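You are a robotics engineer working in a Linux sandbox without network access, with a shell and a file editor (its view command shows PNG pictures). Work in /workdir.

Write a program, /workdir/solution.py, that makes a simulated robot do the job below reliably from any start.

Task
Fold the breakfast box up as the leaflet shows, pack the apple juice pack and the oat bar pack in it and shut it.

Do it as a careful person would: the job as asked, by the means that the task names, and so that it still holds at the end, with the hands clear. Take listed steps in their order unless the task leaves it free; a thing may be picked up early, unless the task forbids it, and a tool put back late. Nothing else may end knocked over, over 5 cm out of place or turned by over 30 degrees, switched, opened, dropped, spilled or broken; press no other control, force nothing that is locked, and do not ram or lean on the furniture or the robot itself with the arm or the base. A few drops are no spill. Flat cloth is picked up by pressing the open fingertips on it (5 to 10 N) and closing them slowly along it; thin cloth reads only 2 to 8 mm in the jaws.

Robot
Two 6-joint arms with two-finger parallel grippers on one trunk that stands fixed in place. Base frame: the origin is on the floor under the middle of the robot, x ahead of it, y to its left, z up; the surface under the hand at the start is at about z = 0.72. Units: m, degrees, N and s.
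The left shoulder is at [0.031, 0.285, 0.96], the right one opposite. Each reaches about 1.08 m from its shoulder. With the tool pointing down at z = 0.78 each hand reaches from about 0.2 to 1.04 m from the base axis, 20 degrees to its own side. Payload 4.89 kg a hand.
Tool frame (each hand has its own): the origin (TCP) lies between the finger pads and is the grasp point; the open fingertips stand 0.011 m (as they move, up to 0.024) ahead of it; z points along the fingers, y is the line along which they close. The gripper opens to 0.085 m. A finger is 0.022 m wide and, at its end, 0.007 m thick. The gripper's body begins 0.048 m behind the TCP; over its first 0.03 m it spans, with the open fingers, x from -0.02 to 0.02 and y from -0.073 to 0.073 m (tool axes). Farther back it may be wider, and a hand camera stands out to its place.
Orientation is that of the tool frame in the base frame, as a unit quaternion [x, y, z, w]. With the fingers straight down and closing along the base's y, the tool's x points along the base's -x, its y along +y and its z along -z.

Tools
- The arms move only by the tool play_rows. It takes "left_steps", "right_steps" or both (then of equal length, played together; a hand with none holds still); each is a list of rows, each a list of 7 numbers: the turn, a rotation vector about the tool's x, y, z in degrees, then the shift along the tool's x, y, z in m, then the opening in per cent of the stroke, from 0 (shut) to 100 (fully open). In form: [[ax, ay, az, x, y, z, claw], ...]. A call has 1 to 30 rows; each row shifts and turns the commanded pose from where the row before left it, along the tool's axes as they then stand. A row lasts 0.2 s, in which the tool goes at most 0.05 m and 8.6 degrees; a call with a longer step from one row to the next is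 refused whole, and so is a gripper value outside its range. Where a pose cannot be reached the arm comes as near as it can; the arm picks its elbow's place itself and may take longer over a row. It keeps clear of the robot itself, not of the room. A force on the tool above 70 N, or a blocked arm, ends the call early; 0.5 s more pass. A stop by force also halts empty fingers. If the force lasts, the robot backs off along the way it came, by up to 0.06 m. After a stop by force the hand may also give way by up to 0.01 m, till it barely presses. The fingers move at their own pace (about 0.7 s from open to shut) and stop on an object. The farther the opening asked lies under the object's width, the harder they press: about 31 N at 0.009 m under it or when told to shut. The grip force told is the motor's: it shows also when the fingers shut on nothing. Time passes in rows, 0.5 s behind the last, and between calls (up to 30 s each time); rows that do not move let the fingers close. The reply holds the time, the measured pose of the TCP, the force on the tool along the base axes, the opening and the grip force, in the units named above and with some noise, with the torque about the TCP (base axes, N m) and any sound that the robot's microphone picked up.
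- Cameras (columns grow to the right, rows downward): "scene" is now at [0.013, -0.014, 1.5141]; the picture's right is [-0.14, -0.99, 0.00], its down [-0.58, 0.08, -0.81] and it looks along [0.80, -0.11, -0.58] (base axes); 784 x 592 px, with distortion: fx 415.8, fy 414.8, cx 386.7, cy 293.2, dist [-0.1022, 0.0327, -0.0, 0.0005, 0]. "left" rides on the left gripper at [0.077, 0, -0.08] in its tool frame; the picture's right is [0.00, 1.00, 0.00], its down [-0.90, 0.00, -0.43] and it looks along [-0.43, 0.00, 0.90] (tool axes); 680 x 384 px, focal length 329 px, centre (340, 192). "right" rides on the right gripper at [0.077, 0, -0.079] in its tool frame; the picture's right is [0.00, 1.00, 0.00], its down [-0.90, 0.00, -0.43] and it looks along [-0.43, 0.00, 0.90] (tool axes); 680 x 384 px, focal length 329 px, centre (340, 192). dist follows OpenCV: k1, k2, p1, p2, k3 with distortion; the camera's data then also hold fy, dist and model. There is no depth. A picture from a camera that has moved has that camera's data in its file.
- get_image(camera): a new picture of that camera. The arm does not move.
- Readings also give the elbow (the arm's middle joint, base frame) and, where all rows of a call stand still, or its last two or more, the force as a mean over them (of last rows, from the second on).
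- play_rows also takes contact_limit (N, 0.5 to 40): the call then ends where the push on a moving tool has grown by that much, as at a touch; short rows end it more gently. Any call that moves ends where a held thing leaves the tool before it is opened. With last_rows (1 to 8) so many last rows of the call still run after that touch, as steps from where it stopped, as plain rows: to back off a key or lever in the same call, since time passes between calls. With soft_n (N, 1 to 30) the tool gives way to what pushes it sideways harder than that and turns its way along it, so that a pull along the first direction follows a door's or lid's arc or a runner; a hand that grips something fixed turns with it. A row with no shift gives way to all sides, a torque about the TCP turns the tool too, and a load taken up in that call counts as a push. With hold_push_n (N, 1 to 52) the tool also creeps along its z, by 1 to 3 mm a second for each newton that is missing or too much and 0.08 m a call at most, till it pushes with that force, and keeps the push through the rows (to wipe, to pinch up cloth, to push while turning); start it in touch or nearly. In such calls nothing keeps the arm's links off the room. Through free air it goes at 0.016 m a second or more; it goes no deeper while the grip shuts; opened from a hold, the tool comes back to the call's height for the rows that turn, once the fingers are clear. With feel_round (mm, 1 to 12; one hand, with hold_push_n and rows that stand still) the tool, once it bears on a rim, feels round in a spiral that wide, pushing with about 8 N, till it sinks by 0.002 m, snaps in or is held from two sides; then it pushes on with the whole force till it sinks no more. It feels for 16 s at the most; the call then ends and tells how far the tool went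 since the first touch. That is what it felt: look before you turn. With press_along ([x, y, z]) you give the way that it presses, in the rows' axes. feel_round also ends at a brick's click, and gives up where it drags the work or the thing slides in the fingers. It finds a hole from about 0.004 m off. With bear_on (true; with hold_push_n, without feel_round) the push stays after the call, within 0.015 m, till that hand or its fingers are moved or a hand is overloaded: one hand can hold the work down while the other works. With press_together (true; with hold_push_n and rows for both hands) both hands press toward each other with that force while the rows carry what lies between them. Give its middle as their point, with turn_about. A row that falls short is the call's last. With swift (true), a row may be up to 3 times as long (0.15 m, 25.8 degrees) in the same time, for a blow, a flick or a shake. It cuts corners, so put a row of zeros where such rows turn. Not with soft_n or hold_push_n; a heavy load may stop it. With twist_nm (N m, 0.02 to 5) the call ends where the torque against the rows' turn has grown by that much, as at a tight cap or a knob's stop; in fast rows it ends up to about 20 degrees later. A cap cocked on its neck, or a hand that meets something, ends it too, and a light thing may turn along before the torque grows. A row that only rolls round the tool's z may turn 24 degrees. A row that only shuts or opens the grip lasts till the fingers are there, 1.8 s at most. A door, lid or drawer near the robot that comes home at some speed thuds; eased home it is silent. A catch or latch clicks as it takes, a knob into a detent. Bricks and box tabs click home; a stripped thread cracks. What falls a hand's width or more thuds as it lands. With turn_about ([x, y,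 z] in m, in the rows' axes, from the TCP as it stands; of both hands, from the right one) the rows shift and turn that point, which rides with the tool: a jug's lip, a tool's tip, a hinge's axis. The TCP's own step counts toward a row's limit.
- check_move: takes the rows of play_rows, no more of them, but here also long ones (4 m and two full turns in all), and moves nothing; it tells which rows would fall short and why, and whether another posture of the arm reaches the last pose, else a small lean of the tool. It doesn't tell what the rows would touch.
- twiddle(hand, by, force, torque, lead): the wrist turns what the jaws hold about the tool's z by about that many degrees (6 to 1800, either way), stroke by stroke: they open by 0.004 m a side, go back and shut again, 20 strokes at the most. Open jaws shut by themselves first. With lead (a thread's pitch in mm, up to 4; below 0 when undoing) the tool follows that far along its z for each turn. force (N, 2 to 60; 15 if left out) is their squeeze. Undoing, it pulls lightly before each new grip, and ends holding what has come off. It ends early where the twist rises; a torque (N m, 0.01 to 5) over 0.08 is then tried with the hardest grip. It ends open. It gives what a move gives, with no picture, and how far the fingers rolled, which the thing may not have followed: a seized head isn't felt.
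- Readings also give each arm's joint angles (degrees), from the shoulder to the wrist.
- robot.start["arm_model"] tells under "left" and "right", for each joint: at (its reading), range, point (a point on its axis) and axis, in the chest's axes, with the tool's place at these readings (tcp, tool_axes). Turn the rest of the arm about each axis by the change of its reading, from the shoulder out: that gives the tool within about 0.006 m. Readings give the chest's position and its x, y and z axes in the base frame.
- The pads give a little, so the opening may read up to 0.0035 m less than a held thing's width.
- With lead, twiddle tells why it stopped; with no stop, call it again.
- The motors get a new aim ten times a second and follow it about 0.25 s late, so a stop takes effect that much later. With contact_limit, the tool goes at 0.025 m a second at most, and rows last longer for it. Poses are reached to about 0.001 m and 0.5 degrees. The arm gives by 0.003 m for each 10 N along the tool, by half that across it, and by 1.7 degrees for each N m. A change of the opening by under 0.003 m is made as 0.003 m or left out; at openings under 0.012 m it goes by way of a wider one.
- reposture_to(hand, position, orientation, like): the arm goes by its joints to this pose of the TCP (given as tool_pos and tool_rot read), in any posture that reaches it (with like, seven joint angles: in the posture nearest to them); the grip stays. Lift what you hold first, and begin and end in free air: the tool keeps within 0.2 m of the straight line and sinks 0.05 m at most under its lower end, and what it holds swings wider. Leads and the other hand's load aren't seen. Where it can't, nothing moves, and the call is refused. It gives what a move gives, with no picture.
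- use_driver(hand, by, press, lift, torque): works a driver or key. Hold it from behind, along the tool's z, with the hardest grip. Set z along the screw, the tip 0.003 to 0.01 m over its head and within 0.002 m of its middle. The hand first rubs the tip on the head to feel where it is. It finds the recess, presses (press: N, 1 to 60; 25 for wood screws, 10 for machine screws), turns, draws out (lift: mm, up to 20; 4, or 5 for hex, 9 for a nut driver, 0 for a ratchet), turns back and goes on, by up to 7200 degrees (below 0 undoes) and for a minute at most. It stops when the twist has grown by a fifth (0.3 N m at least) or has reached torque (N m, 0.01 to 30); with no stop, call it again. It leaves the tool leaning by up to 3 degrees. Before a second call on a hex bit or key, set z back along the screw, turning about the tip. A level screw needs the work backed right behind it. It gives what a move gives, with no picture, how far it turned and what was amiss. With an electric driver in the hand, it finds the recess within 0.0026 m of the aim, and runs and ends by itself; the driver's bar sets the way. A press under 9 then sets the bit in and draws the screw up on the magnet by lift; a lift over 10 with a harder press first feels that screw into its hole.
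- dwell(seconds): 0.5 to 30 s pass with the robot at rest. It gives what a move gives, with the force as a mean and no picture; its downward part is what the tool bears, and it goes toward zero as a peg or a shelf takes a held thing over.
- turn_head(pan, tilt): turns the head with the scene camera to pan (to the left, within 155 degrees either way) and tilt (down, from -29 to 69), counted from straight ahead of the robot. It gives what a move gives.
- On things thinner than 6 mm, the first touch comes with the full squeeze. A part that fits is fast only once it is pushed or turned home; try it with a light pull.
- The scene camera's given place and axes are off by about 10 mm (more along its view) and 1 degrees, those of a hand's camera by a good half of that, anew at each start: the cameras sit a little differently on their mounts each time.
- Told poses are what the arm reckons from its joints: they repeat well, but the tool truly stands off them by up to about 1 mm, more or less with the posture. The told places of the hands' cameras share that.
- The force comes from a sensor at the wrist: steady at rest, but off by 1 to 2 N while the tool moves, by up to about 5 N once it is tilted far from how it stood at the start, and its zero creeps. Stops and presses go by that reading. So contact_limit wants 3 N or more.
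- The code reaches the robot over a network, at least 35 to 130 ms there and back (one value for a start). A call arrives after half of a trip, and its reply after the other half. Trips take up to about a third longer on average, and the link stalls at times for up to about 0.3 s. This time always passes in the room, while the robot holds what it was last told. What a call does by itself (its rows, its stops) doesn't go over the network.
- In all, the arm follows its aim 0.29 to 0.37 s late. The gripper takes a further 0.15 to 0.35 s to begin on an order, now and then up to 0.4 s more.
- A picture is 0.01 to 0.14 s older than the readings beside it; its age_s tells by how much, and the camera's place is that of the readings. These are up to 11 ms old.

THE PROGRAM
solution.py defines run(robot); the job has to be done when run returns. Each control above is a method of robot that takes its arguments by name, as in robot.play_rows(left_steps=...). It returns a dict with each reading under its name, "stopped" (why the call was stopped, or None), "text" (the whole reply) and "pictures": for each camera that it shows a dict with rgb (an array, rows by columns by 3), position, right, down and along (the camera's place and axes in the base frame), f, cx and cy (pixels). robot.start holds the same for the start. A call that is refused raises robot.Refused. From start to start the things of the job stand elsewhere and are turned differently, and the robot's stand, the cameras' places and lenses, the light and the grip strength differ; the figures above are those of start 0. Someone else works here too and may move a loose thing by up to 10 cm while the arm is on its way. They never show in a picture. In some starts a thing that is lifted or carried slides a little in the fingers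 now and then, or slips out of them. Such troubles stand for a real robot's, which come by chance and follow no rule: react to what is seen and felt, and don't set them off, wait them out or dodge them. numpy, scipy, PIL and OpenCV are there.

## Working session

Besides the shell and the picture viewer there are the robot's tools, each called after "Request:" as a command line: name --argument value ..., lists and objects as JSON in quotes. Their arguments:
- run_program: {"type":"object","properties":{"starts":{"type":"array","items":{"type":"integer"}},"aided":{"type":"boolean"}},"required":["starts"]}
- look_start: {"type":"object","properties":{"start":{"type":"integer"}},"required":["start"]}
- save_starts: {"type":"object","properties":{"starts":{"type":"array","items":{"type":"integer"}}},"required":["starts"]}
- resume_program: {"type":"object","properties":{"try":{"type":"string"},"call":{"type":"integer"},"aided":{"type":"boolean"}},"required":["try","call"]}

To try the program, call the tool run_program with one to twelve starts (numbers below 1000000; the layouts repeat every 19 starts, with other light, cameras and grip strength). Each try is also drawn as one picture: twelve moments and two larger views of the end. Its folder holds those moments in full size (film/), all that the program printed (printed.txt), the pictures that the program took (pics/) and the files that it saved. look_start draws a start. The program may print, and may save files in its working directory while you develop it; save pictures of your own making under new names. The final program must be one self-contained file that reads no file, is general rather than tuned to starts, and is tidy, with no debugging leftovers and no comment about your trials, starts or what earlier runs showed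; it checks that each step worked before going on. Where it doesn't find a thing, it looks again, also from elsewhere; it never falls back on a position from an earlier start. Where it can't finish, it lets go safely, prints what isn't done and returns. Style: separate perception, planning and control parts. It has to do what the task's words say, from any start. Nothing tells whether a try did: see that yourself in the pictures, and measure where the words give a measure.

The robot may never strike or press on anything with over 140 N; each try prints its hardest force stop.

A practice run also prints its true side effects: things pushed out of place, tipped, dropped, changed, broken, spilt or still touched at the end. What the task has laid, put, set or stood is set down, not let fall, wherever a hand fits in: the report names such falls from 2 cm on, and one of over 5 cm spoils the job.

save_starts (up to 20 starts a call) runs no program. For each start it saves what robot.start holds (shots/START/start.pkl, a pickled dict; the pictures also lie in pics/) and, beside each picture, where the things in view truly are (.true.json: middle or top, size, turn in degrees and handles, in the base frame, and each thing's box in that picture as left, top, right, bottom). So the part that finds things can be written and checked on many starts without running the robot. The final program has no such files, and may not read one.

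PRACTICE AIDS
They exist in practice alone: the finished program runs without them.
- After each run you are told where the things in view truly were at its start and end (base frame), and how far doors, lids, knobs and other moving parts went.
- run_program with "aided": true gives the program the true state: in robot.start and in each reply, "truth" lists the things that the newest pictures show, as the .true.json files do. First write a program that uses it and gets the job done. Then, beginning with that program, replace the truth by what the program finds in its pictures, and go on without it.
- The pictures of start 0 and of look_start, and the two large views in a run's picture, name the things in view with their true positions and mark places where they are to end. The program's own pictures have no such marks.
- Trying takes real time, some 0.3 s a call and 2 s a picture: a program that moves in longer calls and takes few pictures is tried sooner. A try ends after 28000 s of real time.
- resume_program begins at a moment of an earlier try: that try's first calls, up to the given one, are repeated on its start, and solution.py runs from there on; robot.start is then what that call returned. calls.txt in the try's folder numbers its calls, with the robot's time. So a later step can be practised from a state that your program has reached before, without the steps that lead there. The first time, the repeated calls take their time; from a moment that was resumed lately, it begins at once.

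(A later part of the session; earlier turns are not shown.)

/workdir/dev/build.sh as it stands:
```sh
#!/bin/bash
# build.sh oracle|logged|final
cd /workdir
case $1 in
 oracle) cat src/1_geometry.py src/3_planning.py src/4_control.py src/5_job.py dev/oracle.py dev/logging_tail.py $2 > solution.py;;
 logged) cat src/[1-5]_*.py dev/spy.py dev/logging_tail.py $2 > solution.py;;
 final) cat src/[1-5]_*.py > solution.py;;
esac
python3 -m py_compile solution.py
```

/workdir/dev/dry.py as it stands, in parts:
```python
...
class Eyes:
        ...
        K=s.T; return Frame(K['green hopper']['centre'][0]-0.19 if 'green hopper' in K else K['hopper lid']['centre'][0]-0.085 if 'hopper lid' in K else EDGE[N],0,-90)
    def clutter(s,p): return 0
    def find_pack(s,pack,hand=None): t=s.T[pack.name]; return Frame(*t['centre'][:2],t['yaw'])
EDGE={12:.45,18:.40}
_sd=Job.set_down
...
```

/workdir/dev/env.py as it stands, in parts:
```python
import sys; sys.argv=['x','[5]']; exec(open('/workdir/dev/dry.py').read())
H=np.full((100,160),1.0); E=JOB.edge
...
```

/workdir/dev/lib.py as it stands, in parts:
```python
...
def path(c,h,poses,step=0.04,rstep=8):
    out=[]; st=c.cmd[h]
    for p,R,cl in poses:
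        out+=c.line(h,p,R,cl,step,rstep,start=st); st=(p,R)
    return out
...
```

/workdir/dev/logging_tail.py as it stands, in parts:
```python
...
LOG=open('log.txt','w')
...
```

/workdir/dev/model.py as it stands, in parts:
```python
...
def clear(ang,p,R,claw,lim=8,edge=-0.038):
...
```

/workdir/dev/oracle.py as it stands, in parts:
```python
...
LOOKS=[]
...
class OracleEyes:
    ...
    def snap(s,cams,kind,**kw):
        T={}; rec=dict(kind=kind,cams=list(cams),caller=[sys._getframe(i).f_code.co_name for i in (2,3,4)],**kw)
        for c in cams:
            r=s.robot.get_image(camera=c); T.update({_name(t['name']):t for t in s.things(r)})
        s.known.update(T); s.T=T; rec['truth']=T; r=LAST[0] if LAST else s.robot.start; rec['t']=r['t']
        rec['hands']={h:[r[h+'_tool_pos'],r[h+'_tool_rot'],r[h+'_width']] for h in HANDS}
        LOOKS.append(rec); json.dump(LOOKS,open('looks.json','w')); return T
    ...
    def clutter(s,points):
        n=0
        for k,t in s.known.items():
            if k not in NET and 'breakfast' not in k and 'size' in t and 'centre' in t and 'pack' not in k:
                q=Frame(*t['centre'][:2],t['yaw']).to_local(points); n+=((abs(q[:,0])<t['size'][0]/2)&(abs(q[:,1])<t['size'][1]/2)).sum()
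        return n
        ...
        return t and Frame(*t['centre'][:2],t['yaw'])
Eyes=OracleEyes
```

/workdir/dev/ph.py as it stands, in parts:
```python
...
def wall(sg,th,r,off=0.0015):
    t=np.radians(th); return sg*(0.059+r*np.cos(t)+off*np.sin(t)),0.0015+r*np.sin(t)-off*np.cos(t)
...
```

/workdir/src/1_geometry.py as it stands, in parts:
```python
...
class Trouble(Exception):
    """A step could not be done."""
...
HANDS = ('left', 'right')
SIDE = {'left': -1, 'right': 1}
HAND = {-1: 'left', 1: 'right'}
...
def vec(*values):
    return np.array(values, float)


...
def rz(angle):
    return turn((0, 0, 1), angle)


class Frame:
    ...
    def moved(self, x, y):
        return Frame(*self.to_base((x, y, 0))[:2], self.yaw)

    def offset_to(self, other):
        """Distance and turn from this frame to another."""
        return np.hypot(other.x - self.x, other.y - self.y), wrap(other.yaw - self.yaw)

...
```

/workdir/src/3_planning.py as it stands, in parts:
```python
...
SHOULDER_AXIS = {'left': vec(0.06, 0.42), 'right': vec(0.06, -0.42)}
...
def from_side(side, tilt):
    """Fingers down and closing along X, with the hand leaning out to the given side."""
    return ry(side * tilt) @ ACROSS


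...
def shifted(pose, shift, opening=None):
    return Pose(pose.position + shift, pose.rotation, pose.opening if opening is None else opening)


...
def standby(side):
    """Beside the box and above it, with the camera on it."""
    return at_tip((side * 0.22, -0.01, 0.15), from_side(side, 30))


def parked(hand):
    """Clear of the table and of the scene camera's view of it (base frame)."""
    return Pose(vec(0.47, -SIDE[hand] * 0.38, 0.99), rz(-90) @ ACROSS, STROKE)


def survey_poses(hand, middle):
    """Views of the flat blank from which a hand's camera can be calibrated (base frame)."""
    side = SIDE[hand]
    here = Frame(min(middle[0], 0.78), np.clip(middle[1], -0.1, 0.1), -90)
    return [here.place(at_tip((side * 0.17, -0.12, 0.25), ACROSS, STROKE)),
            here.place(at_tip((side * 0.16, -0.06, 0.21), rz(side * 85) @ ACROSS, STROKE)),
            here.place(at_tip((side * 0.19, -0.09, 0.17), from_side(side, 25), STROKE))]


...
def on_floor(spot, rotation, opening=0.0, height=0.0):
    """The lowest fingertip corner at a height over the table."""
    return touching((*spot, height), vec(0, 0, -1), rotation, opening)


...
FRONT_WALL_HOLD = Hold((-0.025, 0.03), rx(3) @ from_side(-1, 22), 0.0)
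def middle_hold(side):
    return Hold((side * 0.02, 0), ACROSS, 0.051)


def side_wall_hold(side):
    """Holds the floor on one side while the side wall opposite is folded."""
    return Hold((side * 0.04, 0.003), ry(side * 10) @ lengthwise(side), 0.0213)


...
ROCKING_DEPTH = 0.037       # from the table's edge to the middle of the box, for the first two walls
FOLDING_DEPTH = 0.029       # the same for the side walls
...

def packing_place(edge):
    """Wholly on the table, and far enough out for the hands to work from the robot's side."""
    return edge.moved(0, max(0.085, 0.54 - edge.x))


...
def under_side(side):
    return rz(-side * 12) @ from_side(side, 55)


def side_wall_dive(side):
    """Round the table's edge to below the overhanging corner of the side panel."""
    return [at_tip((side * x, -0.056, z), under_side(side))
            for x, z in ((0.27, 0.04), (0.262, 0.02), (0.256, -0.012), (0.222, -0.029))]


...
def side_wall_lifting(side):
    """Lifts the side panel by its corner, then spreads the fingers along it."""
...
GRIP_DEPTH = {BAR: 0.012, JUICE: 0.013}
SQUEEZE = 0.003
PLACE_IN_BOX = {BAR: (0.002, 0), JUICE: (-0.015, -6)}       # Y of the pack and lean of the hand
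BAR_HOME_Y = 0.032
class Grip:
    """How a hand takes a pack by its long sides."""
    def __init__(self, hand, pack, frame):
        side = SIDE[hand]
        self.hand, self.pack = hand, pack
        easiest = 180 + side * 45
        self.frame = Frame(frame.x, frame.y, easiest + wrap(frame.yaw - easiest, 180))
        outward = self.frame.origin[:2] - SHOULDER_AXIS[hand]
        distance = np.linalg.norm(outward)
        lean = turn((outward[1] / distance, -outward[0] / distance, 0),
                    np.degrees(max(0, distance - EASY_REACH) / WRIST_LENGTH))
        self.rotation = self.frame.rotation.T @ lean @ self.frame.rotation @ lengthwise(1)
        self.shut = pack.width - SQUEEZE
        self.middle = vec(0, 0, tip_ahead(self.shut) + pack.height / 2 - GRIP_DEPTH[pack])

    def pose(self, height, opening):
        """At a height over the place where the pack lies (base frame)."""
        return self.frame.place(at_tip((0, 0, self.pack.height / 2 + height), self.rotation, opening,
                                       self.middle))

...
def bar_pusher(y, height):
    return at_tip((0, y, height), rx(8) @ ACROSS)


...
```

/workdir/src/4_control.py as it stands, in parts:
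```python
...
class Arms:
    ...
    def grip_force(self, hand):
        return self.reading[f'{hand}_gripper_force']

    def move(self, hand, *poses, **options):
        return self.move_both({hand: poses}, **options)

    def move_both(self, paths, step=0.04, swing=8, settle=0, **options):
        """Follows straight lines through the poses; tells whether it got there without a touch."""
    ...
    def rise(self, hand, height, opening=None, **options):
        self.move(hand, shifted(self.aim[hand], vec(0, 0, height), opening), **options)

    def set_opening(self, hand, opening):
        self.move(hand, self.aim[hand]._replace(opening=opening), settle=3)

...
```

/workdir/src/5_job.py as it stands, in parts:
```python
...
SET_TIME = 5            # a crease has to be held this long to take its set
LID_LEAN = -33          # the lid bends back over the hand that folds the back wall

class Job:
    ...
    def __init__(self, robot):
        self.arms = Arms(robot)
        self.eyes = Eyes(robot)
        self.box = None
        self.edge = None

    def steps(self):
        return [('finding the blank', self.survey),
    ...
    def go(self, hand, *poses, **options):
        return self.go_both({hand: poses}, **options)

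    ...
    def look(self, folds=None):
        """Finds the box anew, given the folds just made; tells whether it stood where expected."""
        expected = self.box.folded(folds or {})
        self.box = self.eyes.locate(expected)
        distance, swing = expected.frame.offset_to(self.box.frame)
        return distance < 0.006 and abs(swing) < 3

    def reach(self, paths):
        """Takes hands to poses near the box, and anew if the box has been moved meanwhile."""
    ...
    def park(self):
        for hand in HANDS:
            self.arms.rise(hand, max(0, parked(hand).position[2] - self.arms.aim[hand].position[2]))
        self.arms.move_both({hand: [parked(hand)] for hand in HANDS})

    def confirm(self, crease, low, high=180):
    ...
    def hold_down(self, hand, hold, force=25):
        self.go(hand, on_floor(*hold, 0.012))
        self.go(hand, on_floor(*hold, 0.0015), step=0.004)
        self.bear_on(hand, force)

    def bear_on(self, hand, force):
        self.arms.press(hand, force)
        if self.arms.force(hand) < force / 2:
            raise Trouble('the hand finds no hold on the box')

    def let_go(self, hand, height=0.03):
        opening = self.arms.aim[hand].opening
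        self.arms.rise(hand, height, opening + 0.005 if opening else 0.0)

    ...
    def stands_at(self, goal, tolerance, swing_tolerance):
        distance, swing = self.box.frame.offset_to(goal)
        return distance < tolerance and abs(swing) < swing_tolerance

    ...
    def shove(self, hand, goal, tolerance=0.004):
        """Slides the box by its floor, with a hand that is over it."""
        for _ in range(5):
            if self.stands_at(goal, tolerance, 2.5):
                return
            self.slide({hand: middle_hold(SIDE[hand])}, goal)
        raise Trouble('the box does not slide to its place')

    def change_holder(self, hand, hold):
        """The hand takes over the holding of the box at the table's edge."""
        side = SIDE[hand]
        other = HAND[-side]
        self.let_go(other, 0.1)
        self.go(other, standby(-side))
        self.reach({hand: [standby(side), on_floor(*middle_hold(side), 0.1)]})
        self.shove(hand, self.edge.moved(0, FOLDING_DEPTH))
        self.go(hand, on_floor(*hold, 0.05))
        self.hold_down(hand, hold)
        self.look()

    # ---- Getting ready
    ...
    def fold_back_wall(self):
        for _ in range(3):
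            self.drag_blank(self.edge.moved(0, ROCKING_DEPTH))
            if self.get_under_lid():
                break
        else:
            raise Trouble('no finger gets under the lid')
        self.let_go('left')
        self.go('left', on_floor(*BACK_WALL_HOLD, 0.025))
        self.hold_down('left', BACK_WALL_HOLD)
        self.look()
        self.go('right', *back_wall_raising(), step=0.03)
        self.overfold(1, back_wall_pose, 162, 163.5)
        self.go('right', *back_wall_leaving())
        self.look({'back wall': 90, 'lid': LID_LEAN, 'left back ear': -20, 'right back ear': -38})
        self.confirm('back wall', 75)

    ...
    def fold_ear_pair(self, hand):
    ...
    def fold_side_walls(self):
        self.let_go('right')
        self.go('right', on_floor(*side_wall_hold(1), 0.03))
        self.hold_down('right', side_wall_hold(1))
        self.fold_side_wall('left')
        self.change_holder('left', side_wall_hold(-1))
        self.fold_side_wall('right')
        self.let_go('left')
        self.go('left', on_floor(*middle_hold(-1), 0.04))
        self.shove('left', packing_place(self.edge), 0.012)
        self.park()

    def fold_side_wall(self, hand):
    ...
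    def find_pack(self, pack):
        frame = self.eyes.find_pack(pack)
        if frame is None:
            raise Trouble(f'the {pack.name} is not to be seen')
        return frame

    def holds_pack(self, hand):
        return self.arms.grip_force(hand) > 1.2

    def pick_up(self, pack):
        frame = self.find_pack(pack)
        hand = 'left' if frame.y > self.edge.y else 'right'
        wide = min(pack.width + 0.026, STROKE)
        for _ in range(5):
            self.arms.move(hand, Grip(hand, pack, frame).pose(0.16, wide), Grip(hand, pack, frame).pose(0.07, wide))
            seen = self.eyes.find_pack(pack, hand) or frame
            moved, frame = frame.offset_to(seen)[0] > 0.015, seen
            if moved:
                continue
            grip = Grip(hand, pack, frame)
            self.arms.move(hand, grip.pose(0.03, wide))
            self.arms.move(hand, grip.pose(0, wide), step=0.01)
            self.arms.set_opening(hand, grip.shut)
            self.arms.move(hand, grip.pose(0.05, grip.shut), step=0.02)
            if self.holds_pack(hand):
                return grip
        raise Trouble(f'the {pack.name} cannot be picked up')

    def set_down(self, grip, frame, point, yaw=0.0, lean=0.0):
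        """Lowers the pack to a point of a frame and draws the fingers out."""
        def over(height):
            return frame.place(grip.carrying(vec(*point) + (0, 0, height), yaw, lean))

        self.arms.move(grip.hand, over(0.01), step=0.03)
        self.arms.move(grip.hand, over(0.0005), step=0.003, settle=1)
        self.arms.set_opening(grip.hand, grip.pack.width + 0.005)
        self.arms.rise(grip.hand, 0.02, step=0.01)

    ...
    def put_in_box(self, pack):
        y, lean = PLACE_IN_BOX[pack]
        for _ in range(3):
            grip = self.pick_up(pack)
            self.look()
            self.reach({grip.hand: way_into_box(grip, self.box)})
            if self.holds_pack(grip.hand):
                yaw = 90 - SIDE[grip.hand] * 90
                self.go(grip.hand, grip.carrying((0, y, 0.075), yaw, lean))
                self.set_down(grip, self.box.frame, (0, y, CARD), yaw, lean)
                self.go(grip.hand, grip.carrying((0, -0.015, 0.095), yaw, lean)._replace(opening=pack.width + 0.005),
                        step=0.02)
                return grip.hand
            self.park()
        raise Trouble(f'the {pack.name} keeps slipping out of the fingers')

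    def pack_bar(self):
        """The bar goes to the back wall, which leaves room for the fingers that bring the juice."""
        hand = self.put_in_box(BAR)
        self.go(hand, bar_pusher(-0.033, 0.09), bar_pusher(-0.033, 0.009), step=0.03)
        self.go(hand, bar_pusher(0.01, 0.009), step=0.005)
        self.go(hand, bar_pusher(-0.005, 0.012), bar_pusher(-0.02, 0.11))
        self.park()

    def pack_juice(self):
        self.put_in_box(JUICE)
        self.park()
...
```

Request:
run_program --starts '[18,3,5,8]' --aided true

```text
start 18: the program ran to its end; ended at 21 s after 152 calls; force stops 0; side effects: none; picture: runs/054_start18/film.png
truly, at the start (base frame, m): breakfast box middle [0.541, 0.041, 0.721], turned -93.0 degrees; apple juice pack middle [0.752, 0.25, 0.736], turned -72.0 degrees; breakfast box inside top [0.545, 0.041, 0.723], turned -93.0 degrees; oat bar pack middle [0.789, -0.306, 0.729], turned 107.0 degrees; breakfast box right inner wall middle [0.528, -0.162, 0.721], turned to 0.0 degrees (shut 90.0, open 0.0); breakfast box right wall top middle [0.531, -0.125, 0.721], turned to 0.0 degrees (shut 90.0, open 0.0); breakfast box right outer wall middle [0.533, -0.087, 0.721], turned to -0.0 degrees (shut 90.0, open 0.0); breakfast box right back ear middle [0.626, -0.081, 0.721], turned to 0.0 degrees (shut 90.0, open 0.0); breakfast box right lid wing middle [0.719, -0.078, 0.721], turned to 0.0 degrees (shut 90.0, open 0.0); breakfast box left wall top middle [0.551, 0.207, 0.721], turned to 0.0 degrees (shut 90.0, open 0.0); breakfast box left outer wall middle [0.549, 0.169, 0.721], turned to -0.0 degrees (shut 90.0, open 0.0); breakfast box left inner wall middle [0.553, 0.244, 0.721], turned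 to 0.0 degrees (shut 90.0, open 0.0); breakfast box right front ear middle [0.442, -0.069, 0.721], turned to -0.0 degrees (shut 90.0, open 0.0); breakfast box left front ear middle [0.456, 0.163, 0.721], turned to -0.0 degrees (shut 90.0, open 0.0); breakfast box left back ear middle [0.64, 0.152, 0.721], turned to 0.0 degrees (shut 90.0, open 0.0); breakfast box front wall middle [0.448, 0.047, 0.721], turned to 0.0 degrees (shut 90.0, open 0.0)
truly, at the end (base frame, m): breakfast box middle [0.541, 0.041, 0.721], turned -93.0 degrees; apple juice pack middle [0.752, 0.25, 0.736], turned -72.0 degrees; breakfast box inside top [0.545, 0.041, 0.723], turned -93.0 degrees; oat bar pack middle [0.789, -0.306, 0.729], turned 107.0 degrees; green hopper middle [0.59, 0.515, 0.767], turned -83.0 degrees; hopper lid middle [0.485, 0.5, 0.733], turned -80.0 degrees; breakfast box left inner wall middle [0.553, 0.244, 0.721], turned to 0.0 degrees (shut 90.0, open 0.0); breakfast box left wall top middle [0.551, 0.207, 0.721], turned to 0.0 degrees (shut 90.0, open 0.0); paddle wheel middle [0.481, 0.603, 0.738], turned 8.0 degrees; breakfast box left front ear middle [0.456, 0.163, 0.721], turned to -0.0 degrees (shut 90.0, open 0.0); chute middle [0.58, 0.62, 0.762], turned -85.0 degrees; breakfast box left outer wall middle [0.549, 0.169, 0.721], turned to -0.0 degrees (shut 90.0, open 0.0); breakfast box right inner wall middle [0.528, -0.162, 0.721], turned to 0.0 degrees (shut 90.0, open 0.0); breakfast box right wall top middle [0.531, -0.125, 0.721], turned to 0.0 degrees (shut 90.0, open 0.0); breakfast box left back ear middle [0.64, 0.152, 0.721], turned to 0.0 degrees (shut 90.0, open 0.0); breakfast box right outer wall middle [0.533, -0.087, 0.721], turned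 to -0.0 degrees (shut 90.0, open 0.0)
truly, parts that move: breakfast box right inner wall turns from 90 (shut) to 0 (open) degrees: 0 at the start, 0 to 0 on the way, 0 at the end; breakfast box right wall top turns from 90 (shut) to 0 (open) degrees: 0 at the start, 0 to 0 on the way, 0 at the end; breakfast box right outer wall turns from 90 (shut) to 0 (open) degrees: -0 at the start, -0 to -0 on the way, -0 at the end; breakfast box right back ear turns from 90 (shut) to 0 (open) degrees: 0 at the start, 0 to 0 on the way, 0 at the end; breakfast box right lid wing turns from 90 (shut) to 0 (open) degrees: 0 at the start, 0 to 0 on the way, 0 at the end; breakfast box left wall top turns from 90 (shut) to 0 (open) degrees: 0 at the start, 0 to 0 on the way, 0 at the end; breakfast box left outer wall turns from 90 (shut) to 0 (open) degrees: -0 at the start, -0 to -0 on the way, -0 at the end; breakfast box left inner wall turns from 90 (shut) to 0 (open) degrees: 0 at the start, 0 to 0 on the way, 0 at the end
left 0.429 12/55:7 6/55:- 0/55:- -6/55:- 0/45:- 6/45:- 6/65:- 0/65:- | 12/55:6 6/55:- 0/55:- -6/55:- 0/45:- 6/45:- 6/65:- 0/65:- | 12/55:- 6/55:- 0/55:- -6/55:- 0/45:- 6/45:- 6/65:- 0/65:- |
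left 0.41 12/55:19 6/55:- 0/55:- -6/55:- 0/45:- 6/45:14 6/65:- 0/65:- | 12/55:28 6/55:13 0/55:- -6/55:- 0/45:- 6/45:23 6/65:- 0/65:- | 12/55:8 6/55:- 0/55:- -6/55:- 0/45:- 6/45:- 6/65:- 0/65:- |
left 0.38 12/55:49 6/55:21 0/55:7 -6/55:- 0/45:3 6/45:29 6/65:24 0/65:- | 12/55:54 6/55:34 0/55:17 -6/55:- 0/45:13 6/45:34 6/65:20 0/65:- | 12/55:35 6/55:33 0/55:- -6/55:- 0/45:15 6/45:16 6/65:- 0/65:- |
right 0.429 12/55:11 6/55:- 0/55:- -6/55:- 0/45:- 6/45:- 6/65:- 0/65:- | 12/55:8 6/55:- 0/55:- -6/55:- 0/45:- 6/45:- 6/65:- 0/65:- | 12/55:24 6/55:- 0/55:- -6/55:- 0/45:- 6/45:- 6/65:- 0/65:- |
right 0.41 12/55:20 6/55:24 0/55:- -6/55:- 0/45:- 6/45:13 6/65:- 0/65:- | 12/55:29 6/55:18 0/55:- -6/55:- 0/45:- 6/45:5 6/65:5 0/65:- | 12/55:12 6/55:- 0/55:- -6/55:- 0/45:- 6/45:- 6/65:- 0/65:- |
right 0.38 12/55:51 6/55:24 0/55:14 -6/55:- 0/45:6 6/45:32 6/65:27 0/65:- | 12/55:56 6/55:35 0/55:21 -6/55:- 0/45:14 6/45:35 6/65:22 0/65:- | 12/55:39 6/55:34 0/55:- -6/55:- 0/45:25 6/45:20 6/65:- 0/65:- |

start 3: the program ran to its end; ended at 89 s after 70 calls; force stops 0; side effects: none; picture: runs/054_start3/film.png
truly, at the start (base frame, m): breakfast box middle [0.626, 0.136, 0.721], turned -88.0 degrees; apple juice pack middle [0.742, 0.36, 0.736], turned 171.0 degrees; breakfast box inside top [0.63, 0.136, 0.723], turned -88.0 degrees; oat bar pack middle [0.782, -0.174, 0.729], turned -166.0 degrees; breakfast box right inner wall middle [0.633, -0.067, 0.721], turned to 0.0 degrees (shut 90.0, open 0.0); breakfast box left inner wall middle [0.62, 0.339, 0.721], turned to 0.0 degrees (shut 90.0, open 0.0); breakfast box left wall top middle [0.621, 0.302, 0.721], turned to 0.0 degrees (shut 90.0, open 0.0); breakfast box right wall top middle [0.632, -0.03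, 0.721], turned to 0.0 degrees (shut 90.0, open 0.0); breakfast box left outer wall middle [0.623, 0.264, 0.721], turned to -0.0 degrees (shut 90.0, open 0.0); breakfast box left front ear middle [0.531, 0.249, 0.721], turned to -0.0 degrees (shut 90.0, open 0.0); breakfast box right outer wall middle [0.63, 0.008, 0.721], turned to -0.0 degrees (shut 90.0, open 0.0); breakfast box right front ear middle [0.538, 0.017, 0.721], turned to -0.0 degrees (shut 90.0, open 0.0); green hopper middle [0.69, 0.565, 0.767], turned -83.0 degrees; breakfast box left back ear middle [0.715, 0.255, 0.721], turned to 0.0 degrees (shut 90.0, open 0.0); hopper lid middle [0.585, 0.55, 0.733], turned -80.0 degrees; breakfast box right back ear middle [0.722, 0.023, 0.721], turned to 0.0 degrees (shut 90.0, open 0.0)
truly, at the end (base frame, m): breakfast box middle [0.626, 0.136, 0.721], turned -88.0 degrees; apple juice pack middle [0.742, 0.36, 0.736], turned 171.0 degrees; breakfast box inside top [0.63, 0.136, 0.723], turned -88.0 degrees; oat bar pack middle [0.782, -0.174, 0.729], turned -166.0 degrees; breakfast box left front ear middle [0.531, 0.249, 0.721], turned to -0.0 degrees (shut 90.0, open 0.0); breakfast box left inner wall middle [0.62, 0.339, 0.721], turned to 0.0 degrees (shut 90.0, open 0.0); breakfast box left wall top middle [0.621, 0.302, 0.721], turned to 0.0 degrees (shut 90.0, open 0.0); breakfast box left outer wall middle [0.623, 0.264, 0.721], turned to -0.0 degrees (shut 90.0, open 0.0); hopper lid middle [0.585, 0.55, 0.733], turned -80.0 degrees; green hopper middle [0.69, 0.565, 0.767], turned -83.0 degrees; breakfast box front wall middle [0.533, 0.133, 0.721], turned to 0.0 degrees (shut 90.0, open 0.0); breakfast box left back ear middle [0.715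, 0.255, 0.721], turned to 0.0 degrees (shut 90.0, open 0.0); paddle wheel middle [0.581, 0.653, 0.738], turned 8.0 degrees; chute middle [0.68, 0.67, 0.762], turned -85.0 degrees; breakfast box back wall middle [0.72, 0.139, 0.721], turned to -0.0 degrees (shut 90.0, open 0.0); breakfast box right inner wall middle [0.633, -0.067, 0.721], turned to 0.0 degrees (shut 90.0, open 0.0)
truly, parts that move: breakfast box right inner wall turns from 90 (shut) to 0 (open) degrees: 0 at the start, 0 to 0 on the way, 0 at the end; breakfast box left inner wall turns from 90 (shut) to 0 (open) degrees: 0 at the start, 0 to 0 on the way, 0 at the end; breakfast box left wall top turns from 90 (shut) to 0 (open) degrees: 0 at the start, 0 to 0 on the way, 0 at the end; breakfast box right wall top turns from 90 (shut) to 0 (open) degrees: 0 at the start, 0 to 0 on the way, 0 at the end; breakfast box left outer wall turns from 90 (shut) to 0 (open) degrees: -0 at the start, -0 to -0 on the way, -0 at the end; breakfast box left front ear turns from 90 (shut) to 0 (open) degrees: -0 at the start, -0 to -0 on the way, -0 at the end; breakfast box right outer wall turns from 90 (shut) to 0 (open) degrees: -0 at the start, -0 to -0 on the way, -0 at the end; breakfast box right front ear turns from 90 (shut) to 0 (open) degrees: -0 at the start, -0 to -0 on the way, -0 at the end
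oat 0.2: w=38.1 g=0.0 fz=0.3 | 0.5: w=37.7 g=1.3 fz=0.3 up w=37.7 g=0.8 fz=-0.7 z=0.737 | 0.8: w=38.1 g=0.9 fz=0.0 up w=38.1 g=1.3 fz=-0.9 z=0.736 | 1.1: w=37.7 g=1.4 fz=0.1 up w=37.7 g=1.3 fz=-0.6 z=0.736 | 1.4: w=37.4 g=2.5 fz=-0.1 up w=37.4 g=2.3 fz=-1.0 z=0.737
app 0.3: w=47.4 g=0.0 fz=-0.1 | 0.7: w=46.6 g=0.8 fz=0.1 up w=46.6 g=1.4 fz=-1.9 z=0.744 | 1.2: w=46.6 g=2.3 fz=0.3 up w=46.6 g=2.1 fz=-1.3 z=0.743

start 5: the program ran to its end; ended at 98 s after 70 calls; force stops 0; side effects: none; picture: runs/054_start5/film.png
truly, at the start (base frame, m): breakfast box middle [0.687, -0.039, 0.721], turned -89.0 degrees; apple juice pack middle [0.734, 0.388, 0.736], turned -99.0 degrees; breakfast box inside top [0.691, -0.039, 0.723], turned -89.0 degrees; oat bar pack middle [0.843, -0.302, 0.729], turned -100.0 degrees; breakfast box left inner wall middle [0.683, 0.164, 0.721], turned to 0.0 degrees (shut 90.0, open 0.0); breakfast box left wall top middle [0.683, 0.127, 0.721], turned to 0.0 degrees (shut 90.0, open 0.0); breakfast box left front ear middle [0.592, 0.076, 0.721], turned to -0.0 degrees (shut 90.0, open 0.0); breakfast box right inner wall middle [0.69, -0.242, 0.721], turned to 0.0 degrees (shut 90.0, open 0.0); breakfast box left outer wall middle [0.684, 0.089, 0.721], turned to -0.0 degrees (shut 90.0, open 0.0); breakfast box right wall top middle [0.69, -0.205, 0.721], turned to 0.0 degrees (shut 90.0, open 0.0); breakfast box right front ear middle [0.597, -0.157, 0.721], turned to -0.0 degrees (shut 90.0, open 0.0); breakfast box right outer wall middle [0.689, -0.167, 0.721], turned to -0.0 degrees (shut 90.0, open 0.0); breakfast box left back ear middle [0.777, 0.079, 0.721], turned to 0.0 degrees (shut 90.0, open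 0.0); breakfast box right back ear middle [0.781, -0.153, 0.721], turned to 0.0 degrees (shut 90.0, open 0.0); breakfast box front wall middle [0.593, -0.041, 0.721], turned to 0.0 degrees (shut 90.0, open 0.0); hopper lid middle [0.585, 0.5, 0.733], turned -80.0 degrees
truly, at the end (base frame, m): breakfast box middle [0.687, -0.039, 0.721], turned -89.0 degrees; apple juice pack middle [0.733, 0.387, 0.736], turned -99.0 degrees; breakfast box inside top [0.691, -0.039, 0.723], turned -89.0 degrees; oat bar pack middle [0.843, -0.301, 0.729], turned -100.0 degrees; hopper lid middle [0.585, 0.5, 0.733], turned -80.0 degrees; green hopper middle [0.69, 0.515, 0.767], turned -83.0 degrees; paddle wheel middle [0.581, 0.603, 0.738], turned 8.0 degrees; breakfast box right front ear middle [0.597, -0.157, 0.721], turned to -0.0 degrees (shut 90.0, open 0.0); breakfast box right inner wall middle [0.69, -0.242, 0.721], turned to 0.0 degrees (shut 90.0, open 0.0); breakfast box right wall top middle [0.69, -0.205, 0.721], turned to 0.0 degrees (shut 90.0, open 0.0); chute middle [0.68, 0.62, 0.762], turned -85.0 degrees; breakfast box left inner wall middle [0.683, 0.164, 0.721], turned to 0.0 degrees (shut 90.0, open 0.0); breakfast box right outer wall middle [0.689, -0.167, 0.721], turned to -0.0 degrees (shut 90.0, open 0.0); breakfast box left front ear middle [0.592, 0.076, 0.721], turned to -0.0 degrees (shut 90.0, open 0.0); breakfast box left wall top middle [0.683, 0.127, 0.721], turned to 0.0 degrees (shut 90.0, open 0.0); breakfast box left outer wall middle [0.684, 0.089, 0.721], turned to -0.0 degrees (shut 90.0, open 0.0)
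truly, parts that move: breakfast box left inner wall turns from 90 (shut) to 0 (open) degrees: 0 at the start, 0 to 0 on the way, 0 at the end; breakfast box left wall top turns from 90 (shut) to 0 (open) degrees: 0 at the start, 0 to 0 on the way, 0 at the end; breakfast box left front ear turns from 90 (shut) to 0 (open) degrees: -0 at the start, -0 to -0 on the way, -0 at the end; breakfast box right inner wall turns from 90 (shut) to 0 (open) degrees: 0 at the start, 0 to 0 on the way, 0 at the end; breakfast box left outer wall turns from 90 (shut) to 0 (open) degrees: -0 at the start, -0 to -0 on the way, -0 at the end; breakfast box right wall top turns from 90 (shut) to 0 (open) degrees: 0 at the start, 0 to 0 on the way, 0 at the end; breakfast box right front ear turns from 90 (shut) to 0 (open) degrees: -0 at the start, -0 to -0 on the way, -0 at the end; breakfast box right outer wall turns from 90 (shut) to 0 (open) degrees: -0 at the start, -0 to -0 on the way, -0 at the end
oat 0.2: w=38.0 g=0.1 fz=0.4 | 0.5: w=37.7 g=1.3 fz=0.6 up w=37.7 g=1.0 fz=-0.5 z=0.737 | 0.8: w=38.0 g=0.7 fz=0.8 up w=38.0 g=0.4 fz=-0.5 z=0.737 | 1.1: w=37.7 g=1.5 fz=0.8 up w=37.7 g=2.1 fz=0.0 z=0.737 | 1.4: w=37.1 g=2.8 fz=1.3 up w=37.1 g=3.3 fz=-0.4 z=0.736
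app 0.3: w=47.3 g=0.0 fz=0.8 | 0.7: w=46.7 g=1.7 fz=0.8 up w=46.7 g=1.4 fz=-1.1 z=0.743 | 1.2: w=46.7 g=3.5 fz=0.9 up w=46.7 g=2.8 fz=-1.0 z=0.743

start 8: the program ran to its end; ended at 94 s after 70 calls; force stops 0; side effects: none; picture: runs/054_start8/film.png
truly, at the start (base frame, m): breakfast box middle [0.635, 0.081, 0.721], turned -78.0 degrees; apple juice pack middle [0.915, 0.263, 0.736], turned 177.0 degrees; breakfast box inside top [0.639, 0.082, 0.723], turned -78.0 degrees; oat bar pack middle [0.94, -0.204, 0.729], turned 28.0 degrees; breakfast box left wall top middle [0.602, 0.243, 0.721], turned to 0.0 degrees (shut 90.0, open 0.0); breakfast box left inner wall middle [0.594, 0.28, 0.721], turned to 0.0 degrees (shut 90.0, open 0.0); breakfast box right inner wall middle [0.677, -0.118, 0.721], turned to 0.0 degrees (shut 90.0, open 0.0); breakfast box left outer wall middle [0.609, 0.206, 0.721], turned to -0.0 degrees (shut 90.0, open 0.0); breakfast box left front ear middle [0.521, 0.176, 0.721], turned to -0.0 degrees (shut 90.0, open 0.0); breakfast box left back ear middle [0.702, 0.214, 0.721], turned to 0.0 degrees (shut 90.0, open 0.0); breakfast box right wall top middle [0.669, -0.081, 0.721], turned to 0.0 degrees (shut 90.0, open 0.0); breakfast box right outer wall middle [0.661, -0.044, 0.721], turned to -0.0 degrees (shut 90.0, open 0.0); breakfast box front wall middle [0.544, 0.062, 0.721], turned to 0.0 degrees (shut 90.0, open 0.0); breakfast box left lid wing middle [0.795, 0.224, 0.721], turned to 0.0 degrees (shut 90.0, open 0.0); breakfast box back wall middle [0.727, 0.1, 0.721], turned to -0.0 degrees (shut 90.0, open 0.0); green hopper middle [0.69, 0.515, 0.767], turned -83.0 degrees
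truly, at the end (base frame, m): breakfast box middle [0.635, 0.081, 0.721], turned -78.0 degrees; apple juice pack middle [0.914, 0.264, 0.736], turned 177.0 degrees; breakfast box inside top [0.639, 0.082, 0.723], turned -78.0 degrees; oat bar pack middle [0.939, -0.204, 0.729], turned 28.0 degrees; hopper lid middle [0.585, 0.5, 0.733], turned -80.0 degrees; breakfast box left inner wall middle [0.594, 0.28, 0.721], turned to 0.0 degrees (shut 90.0, open 0.0); breakfast box left wall top middle [0.602, 0.243, 0.721], turned to 0.0 degrees (shut 90.0, open 0.0); breakfast box left front ear middle [0.521, 0.176, 0.721], turned to -0.0 degrees (shut 90.0, open 0.0); green hopper middle [0.69, 0.515, 0.767], turned -83.0 degrees; breakfast box left outer wall middle [0.609, 0.206, 0.721], turned to -0.0 degrees (shut 90.0, open 0.0); paddle wheel middle [0.581, 0.603, 0.738], turned 8.0 degrees; chute middle [0.68, 0.62, 0.762], turned -85.0 degrees; breakfast box left back ear middle [0.702, 0.214, 0.721], turned to 0.0 degrees (shut 90.0, open 0.0); breakfast box front wall middle [0.544, 0.062, 0.721], turned to 0.0 degrees (shut 90.0, open 0.0); breakfast box right inner wall middle [0.677, -0.118, 0.721], turned to 0.0 degrees (shut 90.0, open 0.0); breakfast box right front ear middle [0.569, -0.052, 0.721], turned to -0.0 degrees (shut 90.0, open 0.0)
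truly, parts that move: breakfast box left wall top turns from 90 (shut) to 0 (open) degrees: 0 at the start, 0 to 0 on the way, 0 at the end; breakfast box left inner wall turns from 90 (shut) to 0 (open) degrees: 0 at the start, 0 to 0 on the way, 0 at the end; breakfast box right inner wall turns from 90 (shut) to 0 (open) degrees: 0 at the start, 0 to 0 on the way, 0 at the end; breakfast box left outer wall turns from 90 (shut) to 0 (open) degrees: -0 at the start, -0 to -0 on the way, -0 at the end; breakfast box left front ear turns from 90 (shut) to 0 (open) degrees: -0 at the start, -0 to -0 on the way, -0 at the end; breakfast box left back ear turns from 90 (shut) to 0 (open) degrees: 0 at the start, 0 to 0 on the way, 0 at the end; breakfast box right wall top turns from 90 (shut) to 0 (open) degrees: 0 at the start, 0 to 0 on the way, 0 at the end; breakfast box right outer wall turns from 90 (shut) to 0 (open) degrees: -0 at the start, -0 to -0 on the way, -0 at the end
oat 0.2: w=37.8 g=0.0 fz=0.3 | 0.5: w=37.4 g=1.5 fz=0.6 up w=37.4 g=1.1 fz=0.1 z=0.737 | 0.8: w=37.8 g=1.1 fz=0.4 up w=37.8 g=1.0 fz=-0.7 z=0.735 | 1.1: w=37.4 g=1.5 fz=-0.1 up w=37.4 g=1.5 fz=-0.4 z=0.737 | 1.4: w=37.1 g=2.2 fz=0.0 up w=37.1 g=2.2 fz=-0.5 z=0.737
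app 0.3: w=47.2 g=0.4 fz=1.0 | 0.7: w=46.8 g=1.3 fz=0.8 up w=46.8 g=0.6 fz=-2.1 z=0.742 | 1.2: w=46.8 g=2.0 fz=0.2 up w=46.8 g=2.1 fz=-1.3 z=0.743
```

```bash
cd /workdir; cat > tmp/c.py <<'E'
import sys; sys.path.insert(0,'/workdir/dev')
import model as M
exec(''.join(open(f'/workdir/src/{n}.py').read() for n in ('1_geometry','3_planning')))
base=dict(fw=90,bw=90,l=-33,rfe=90,rbe=90,lfe=90,lbe=90)
for yaw in (12,6,3,0):
    under_side=lambda side:rz(-side*yaw)@from_side(side,55)
    print('yaw',yaw)
    P=side_wall_dive(1)+side_wall_lifting(1)[:7]
    for p,a in zip(P,(0,0,0,0,0,5,15,25,35,45,55)):
        print('  ',a,M.clear({**base,'row':a},p.position,p.rotation,0,lim=12,edge=-0.029))
E
python3 tmp/c.py
```

```text
yaw 12
   0 
   0 
   0 
   0 fing+/riw:4 pad+/riw:11
   0 fing+/riw:0 pad+/riw:0 pad-/riw:6
   5 fing+/riw:0 pad+/riw:0 pad-/riw:0 fing-/riw:5
   15 fing+/riw:0 pad+/riw:0 pad-/riw:1 fing-/riw:8
   25 fing+/riw:0 pad+/riw:0 pad-/riw:4 fing-/riw:10
   35 fing+/riw:0 pad+/riw:0 pad-/riw:6
   45 fing+/riw:0 pad+/riw:0 pad-/riw:6
   55 fing+/riw:0 pad+/riw:0 pad-/riw:6
yaw 6
   0 
   0 
   0 
   0 fing+/riw:4 pad+/riw:11
   0 fing+/riw:0 pad+/riw:0 pad-/riw:6
   5 fing+/riw:0 pad+/riw:0 pad-/riw:0 fing-/riw:5
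   15 fing+/riw:0 pad+/riw:0 pad-/riw:1 fing-/riw:7
   25 fing+/riw:0 pad+/riw:0 pad-/riw:3 fing-/riw:10
   35 fing+/riw:0 pad+/riw:0 pad-/riw:6
   45 fing+/riw:0 pad+/riw:0 pad-/riw:6
   55 fing+/riw:0 pad+/riw:0 pad-/riw:6
yaw 3
   0 
   0 
   0 palm/table:11
   0 fing+/riw:4 link-/table:11 pad+/riw:11 palm/table:11
   0 fing+/riw:0 pad+/riw:0 pad-/riw:6 palm/table:9 link-/table:10
   5 fing+/riw:0 pad+/riw:0 pad-/riw:0 fing-/riw:5
   15 fing+/riw:0 pad+/riw:0 pad-/riw:1 fing-/riw:7
   25 fing+/riw:0 pad+/riw:0 pad-/riw:3 fing-/riw:10
   35 fing+/riw:0 pad+/riw:0 pad-/riw:6
   45 fing+/riw:0 pad+/riw:0 pad-/riw:6
   55 fing+/riw:0 pad+/riw:0 pad-/riw:6
yaw 0
   0 
   0 
   0 link-/table:7 palm/table:7
   0 fing+/riw:4 link-/table:7 palm/table:7 pad+/riw:10
   0 fing+/riw:0 pad+/riw:0 link-/table:5 palm/table:5 pad-/riw:6
   5 fing+/riw:0 pad+/riw:0 pad-/riw:0 fing-/riw:5 link-/table:8 palm/table:8
   15 fing+/riw:0 pad+/riw:0 pad-/riw:1 fing-/riw:7
   25 fing+/riw:0 pad+/riw:0 pad-/riw:3 fing-/riw:10
   35 fing+/riw:0 pad+/riw:0 pad-/riw:5
   45 fing+/riw:0 pad+/riw:0 pad-/riw:6
   55 fing+/riw:0 pad+/riw:0 pad-/riw:6
```

```bash
cd /workdir; python3 - <<'E'
import re
p=open('src/3_planning.py').read()
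p=p.replace("return rz(-side * 12) @ from_side(side, 55)","return rz(-side * 4) @ from_side(side, 55)")
p=p.replace('''def packing_place(edge):''','''def front_wall_place(edge):
    """Far enough out for a hand to get between the robot's chest and the overhanging front wall."""
    return edge.moved(0, max(ROCKING_DEPTH, 0.489 - edge.x))


def packing_place(edge):''')
p=p.replace("SQUEEZE = 0.003\n","SQUEEZES = (0.001, 0.0015, 0.0022, 0.003, 0.0038)           # the cartons dent in a firm grip\n")
p=p.replace("self.shut = pack.width - SQUEEZE","self.shut = pack.width - SQUEEZES[0]")
open('src/3_planning.py','w').write(p)
j=open('src/5_job.py').read()
j=j.replace('''    def change_holder(self, hand, hold):
        """The hand takes over the holding of the box at the table's edge."""
        side = SIDE[hand]
        other = HAND[-side]
        self.let_go(other, 0.1)
        self.go(other, standby(-side))
        self.reach({hand: [standby(side), on_floor(*middle_hold(side), 0.1)]})
        self.shove(hand, self.edge.moved(0, FOLDING_DEPTH))
        self.go(hand, on_floor(*hold, 0.05))
        self.hold_down(hand, hold)
        self.look()
''','''    def hold_at(self, place, hand, hold):
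        """The hand takes the box over, brings it to a place and holds it down there."""
        side = SIDE[hand]
        if self.holder == hand:
            self.let_go(hand)
        else:
            self.let_go(HAND[-side], 0.1)
            self.go(HAND[-side], standby(-side))
            self.reach({hand: [standby(side), on_floor(*middle_hold(side), 0.1)]})
        if not self.stands_at(place, 0.004, 2.5):
            self.go(hand, on_floor(*middle_hold(side), 0.04))
            self.shove(hand, place)
        self.go(hand, on_floor(*hold, 0.035))
        self.hold_down(hand, hold)
        self.look()
''')
j=j.replace("        self.edge = None\n","        self.edge = None\n        self.holder = None\n")
j=j.replace("        self.bear_on(hand, force)\n\n    def bear_on","        self.bear_on(hand, force)\n        self.holder = hand\n\n    def bear_on")
j=j.replace('''        self.let_go('left')
        self.go('left', on_floor(*FRONT_WALL_HOLD, 0.035))
        self.hold_down('left', FRONT_WALL_HOLD)
        self.look()
''','''        self.hold_at(front_wall_place(self.edge), 'left', FRONT_WALL_HOLD)
''')
j=j.replace('''        self.let_go('left')
        self.go('left', on_floor(*middle_hold(-1), 0.04))
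        self.shove('left', self.edge.moved(0, FOLDING_DEPTH))
        self.hold_down('left', middle_hold(-1))
        self.look()
        self.fold_ear_pair('right')
        self.change_holder('right', middle_hold(1))
        self.fold_ear_pair('left')
''','''        for side in (-1, 1):
            self.hold_at(front_wall_place(self.edge), HAND[side], middle_hold(side))
            self.fold_ear_pair(HAND[-side])
''')
j=j.replace('''        self.let_go('right')
        self.go('right', on_floor(*side_wall_hold(1), 0.03))
        self.hold_down('right', side_wall_hold(1))
        self.fold_side_wall('left')
        self.change_holder('left', side_wall_hold(-1))
        self.fold_side_wall('right')
''','''        for side in (1, -1):
            self.hold_at(self.edge.moved(0, FOLDING_DEPTH), HAND[side], side_wall_hold(side))
            self.fold_side_wall(HAND[-side])
''')
a=j.index("    def holds_pack"); b=j.index("    def set_down")
j=j[:a]+'''    def holds_pack(self, grip):
        return self.eyes.sees_held(grip)

    def pick_up(self, pack):
        frame = self.find_pack(pack)
        hand = 'left' if frame.y > self.edge.y else 'right'
        for _ in range(5):
            grip = self.straddle(hand, pack, frame)
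            if grip and self.squeeze(grip):
                self.arms.move(hand, grip.pose(0.015, grip.shut), step=0.01)
                if self.holds_pack(grip):
                    self.arms.move(hand, grip.pose(0.05, grip.shut), step=0.02)
                    return grip
            self.arms.set_opening(hand, pack.width + CLEAR_OPENING)
            self.arms.rise(hand, 0.12)
            frame = self.eyes.find_pack(pack, hand)
            if frame is None:
                self.park()
                frame = self.find_pack(pack)
        raise Trouble(f'the {pack.name} cannot be picked up')

    def straddle(self, hand, pack, frame):
        """Lowers the open fingers round a pack, watching that it stays where it is."""
        wide = pack.width + CLEAR_OPENING
        self.arms.move(hand, Grip(hand, pack, frame).pose(0.16, wide))
        for height, options in ((0.07, {}), (0.03, {}), (0, dict(step=0.005, contact_limit=5))):
            grip = Grip(hand, pack, frame)
            arrived = self.arms.move(hand, grip.pose(height, wide), **options)
            seen = self.eyes.find_pack(pack, hand)
            if not arrived or seen is None or frame.offset_to(seen)[0] > 0.015:
                return None
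            frame = seen
        return grip

    def squeeze(self, grip):
        """Closes the fingers no further than it takes for them to bear on the pack."""
        for squeeze in SQUEEZES:
            grip.shut = grip.pack.width - squeeze
            self.arms.set_opening(grip.hand, grip.pack.width + 0.005)
            self.arms.set_opening(grip.hand, grip.shut)
            if self.arms.grip_force(grip.hand) > 0.55:
                return True
        return False

'''+j[b:]
j=j.replace("if self.holds_pack(grip.hand):","if self.holds_pack(grip):")
j=j.replace("LID_LEAN = -33 ","CLEAR_OPENING = 0.026   # by this much the open fingers are wider than a pack\nLID_LEAN = -33 ")
j=j.replace('''        self.go(hand, bar_pusher(-0.005, 0.012), bar_pusher(-0.02, 0.11))
        self.park()
''','''        self.go(hand, bar_pusher(-0.005, 0.012), bar_pusher(-0.02, 0.11))
        self.look()
        self.park()
        self.look()
''')
j=j.replace('''                        step=0.02)
                return grip.hand''','''                        step=0.02)
                self.look()
                return grip.hand''')
open('src/5_job.py','w').write(j)
o=open('dev/oracle.py').read()
o=o.replace("Eyes=OracleEyes",'''    def sees_held(s,grip):
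        T=s.snap([grip.hand],'held',pack=grip.pack.name); t=T.get(grip.pack.name); p=LOOKS[-1]['hands'][grip.hand][0]
        print('held',t and (vec(*t['centre'])-p).round(4),t and t['tilt'],file=LOG,flush=True)
        return bool(t and np.linalg.norm(vec(*t['centre'])-p)<grip.middle[2]+0.008)
Eyes=OracleEyes''')
open('dev/oracle.py','w').write(o)
d=open('dev/dry.py').read()
d=d.replace("    def clutter(s,p): return 0\n","    def clutter(s,p): return 0\n    def sees_held(s,g): return True\n")
open('dev/dry.py','w').write(d)
E
python3 dev/dry.py "[18,1,4,9]" 1; dev/build.sh oracle
```

```text
layout 18
The box is folded, packed and shut.
   t 471
layout 1
The box is folded, packed and shut.
   t 484
layout 4
   aside oat bar pack [0.648, -0.206, 0.729] -> 0.712 -0.309
The box is folded, packed and shut.
   t 489
layout 9
   aside apple juice pack [0.801, 0.162, 0.736] -> 0.825 0.2
The box is folded, packed and shut.
   t 490
```

```bash
cd /workdir; python3 - <<'E'
p=open('src/3_planning.py').read()
p=p.replace('''def survey_poses(''','''def way_to_park(hand, pose):
    """Straight up as far as the arm reaches, then over everything to the parking pose (base frame)."""
    outward = pose.position[:2] - SHOULDER_AXIS[hand]
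    inward = outward * max(0, 1 - 0.85 / np.linalg.norm(outward))
    rise = max(0, parked(hand).position[2] - pose.position[2])
    return [shifted(pose, vec(0, 0, rise / 3)), shifted(pose, vec(*-inward, rise)), parked(hand)]


def survey_poses(''')
open('src/3_planning.py','w').write(p)
j=open('src/5_job.py').read()
j=j.replace('''        for hand in HANDS:
            self.arms.rise(hand, max(0, parked(hand).position[2] - self.arms.aim[hand].position[2]))
        self.arms.move_both({hand: [parked(hand)] for hand in HANDS})
''','''        self.arms.move_both({hand: way_to_park(hand, self.arms.aim[hand]) for hand in HANDS})
        self.holder = None
''')
open('src/5_job.py','w').write(j)
E
python3 dev/dry.py "[18,1,16]" 2; dev/build.sh oracle
```

```text
layout 18
The box is folded, packed and shut.
   t 461
{'left': [array([-38.7364, -11.0364,   0.    ,  62.6293,  68.3389,  27.8288, -92.209 ]), array([ 44.0813,  45.4805,   0.    , 156.0751, 189.7048, 106.4382,  41.5003])], 'right': [array([ -38.7283,  -16.2071,    0.    ,   59.9425,   67.6688,   27.822 , -108.5757]), array([ 48.6296,  49.1918,   0.    , 156.0746, 225.2207, 109.6577,  46.2732])]}
{'overfold:1000': 19, 'fold_side_wall:1059': 14, 'fold_side_wall:1060': 18}
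layout 1
The box is folded, packed and shut.
   t 474
{'left': [array([-25.7372, -10.0409,   0.    ,  29.9365,  55.0321,  27.8516, -91.9601]), array([ 33.8023,  62.65  ,   0.    , 137.9693, 179.1181, 103.0794,  45.0855])], 'right': [array([-25.7324, -10.0461,   0.    ,  25.0629,  50.0964,  27.8452, -91.9689]), array([ 39.0737,  64.8379,   0.    , 140.1233, 214.7404, 104.5414,  37.8246])]}
{'fold_back_wall:966': 24, 'overfold:1000': 19, 'fold_back_wall:968': 21, 'fold_side_wall:1059': 14, 'fold_side_wall:1060': 18}
layout 16
   aside apple juice pack [0.812, 0.211, 0.736] -> 0.837 0.236
The box is folded, packed and shut.
   t 484
{'left': [array([ -25.7372,  -10.0474,    0.    ,   29.9365,   55.0321,   27.8516, -122.0817]), array([ 33.8023,  61.9816,   0.    , 137.9693, 179.1181, 103.0794,  31.4513])], 'right': [array([ -25.7324,  -10.0454,    0.    ,   22.873 ,   50.0964,   27.8452, -116.529 ]), array([ 39.0737,  73.437 ,   0.    , 140.1233, 214.7404, 104.5414,  37.8246])]}
{'overfold:1000': 19, 'fold_side_wall:1059': 14, 'fold_side_wall:1060': 18}
```

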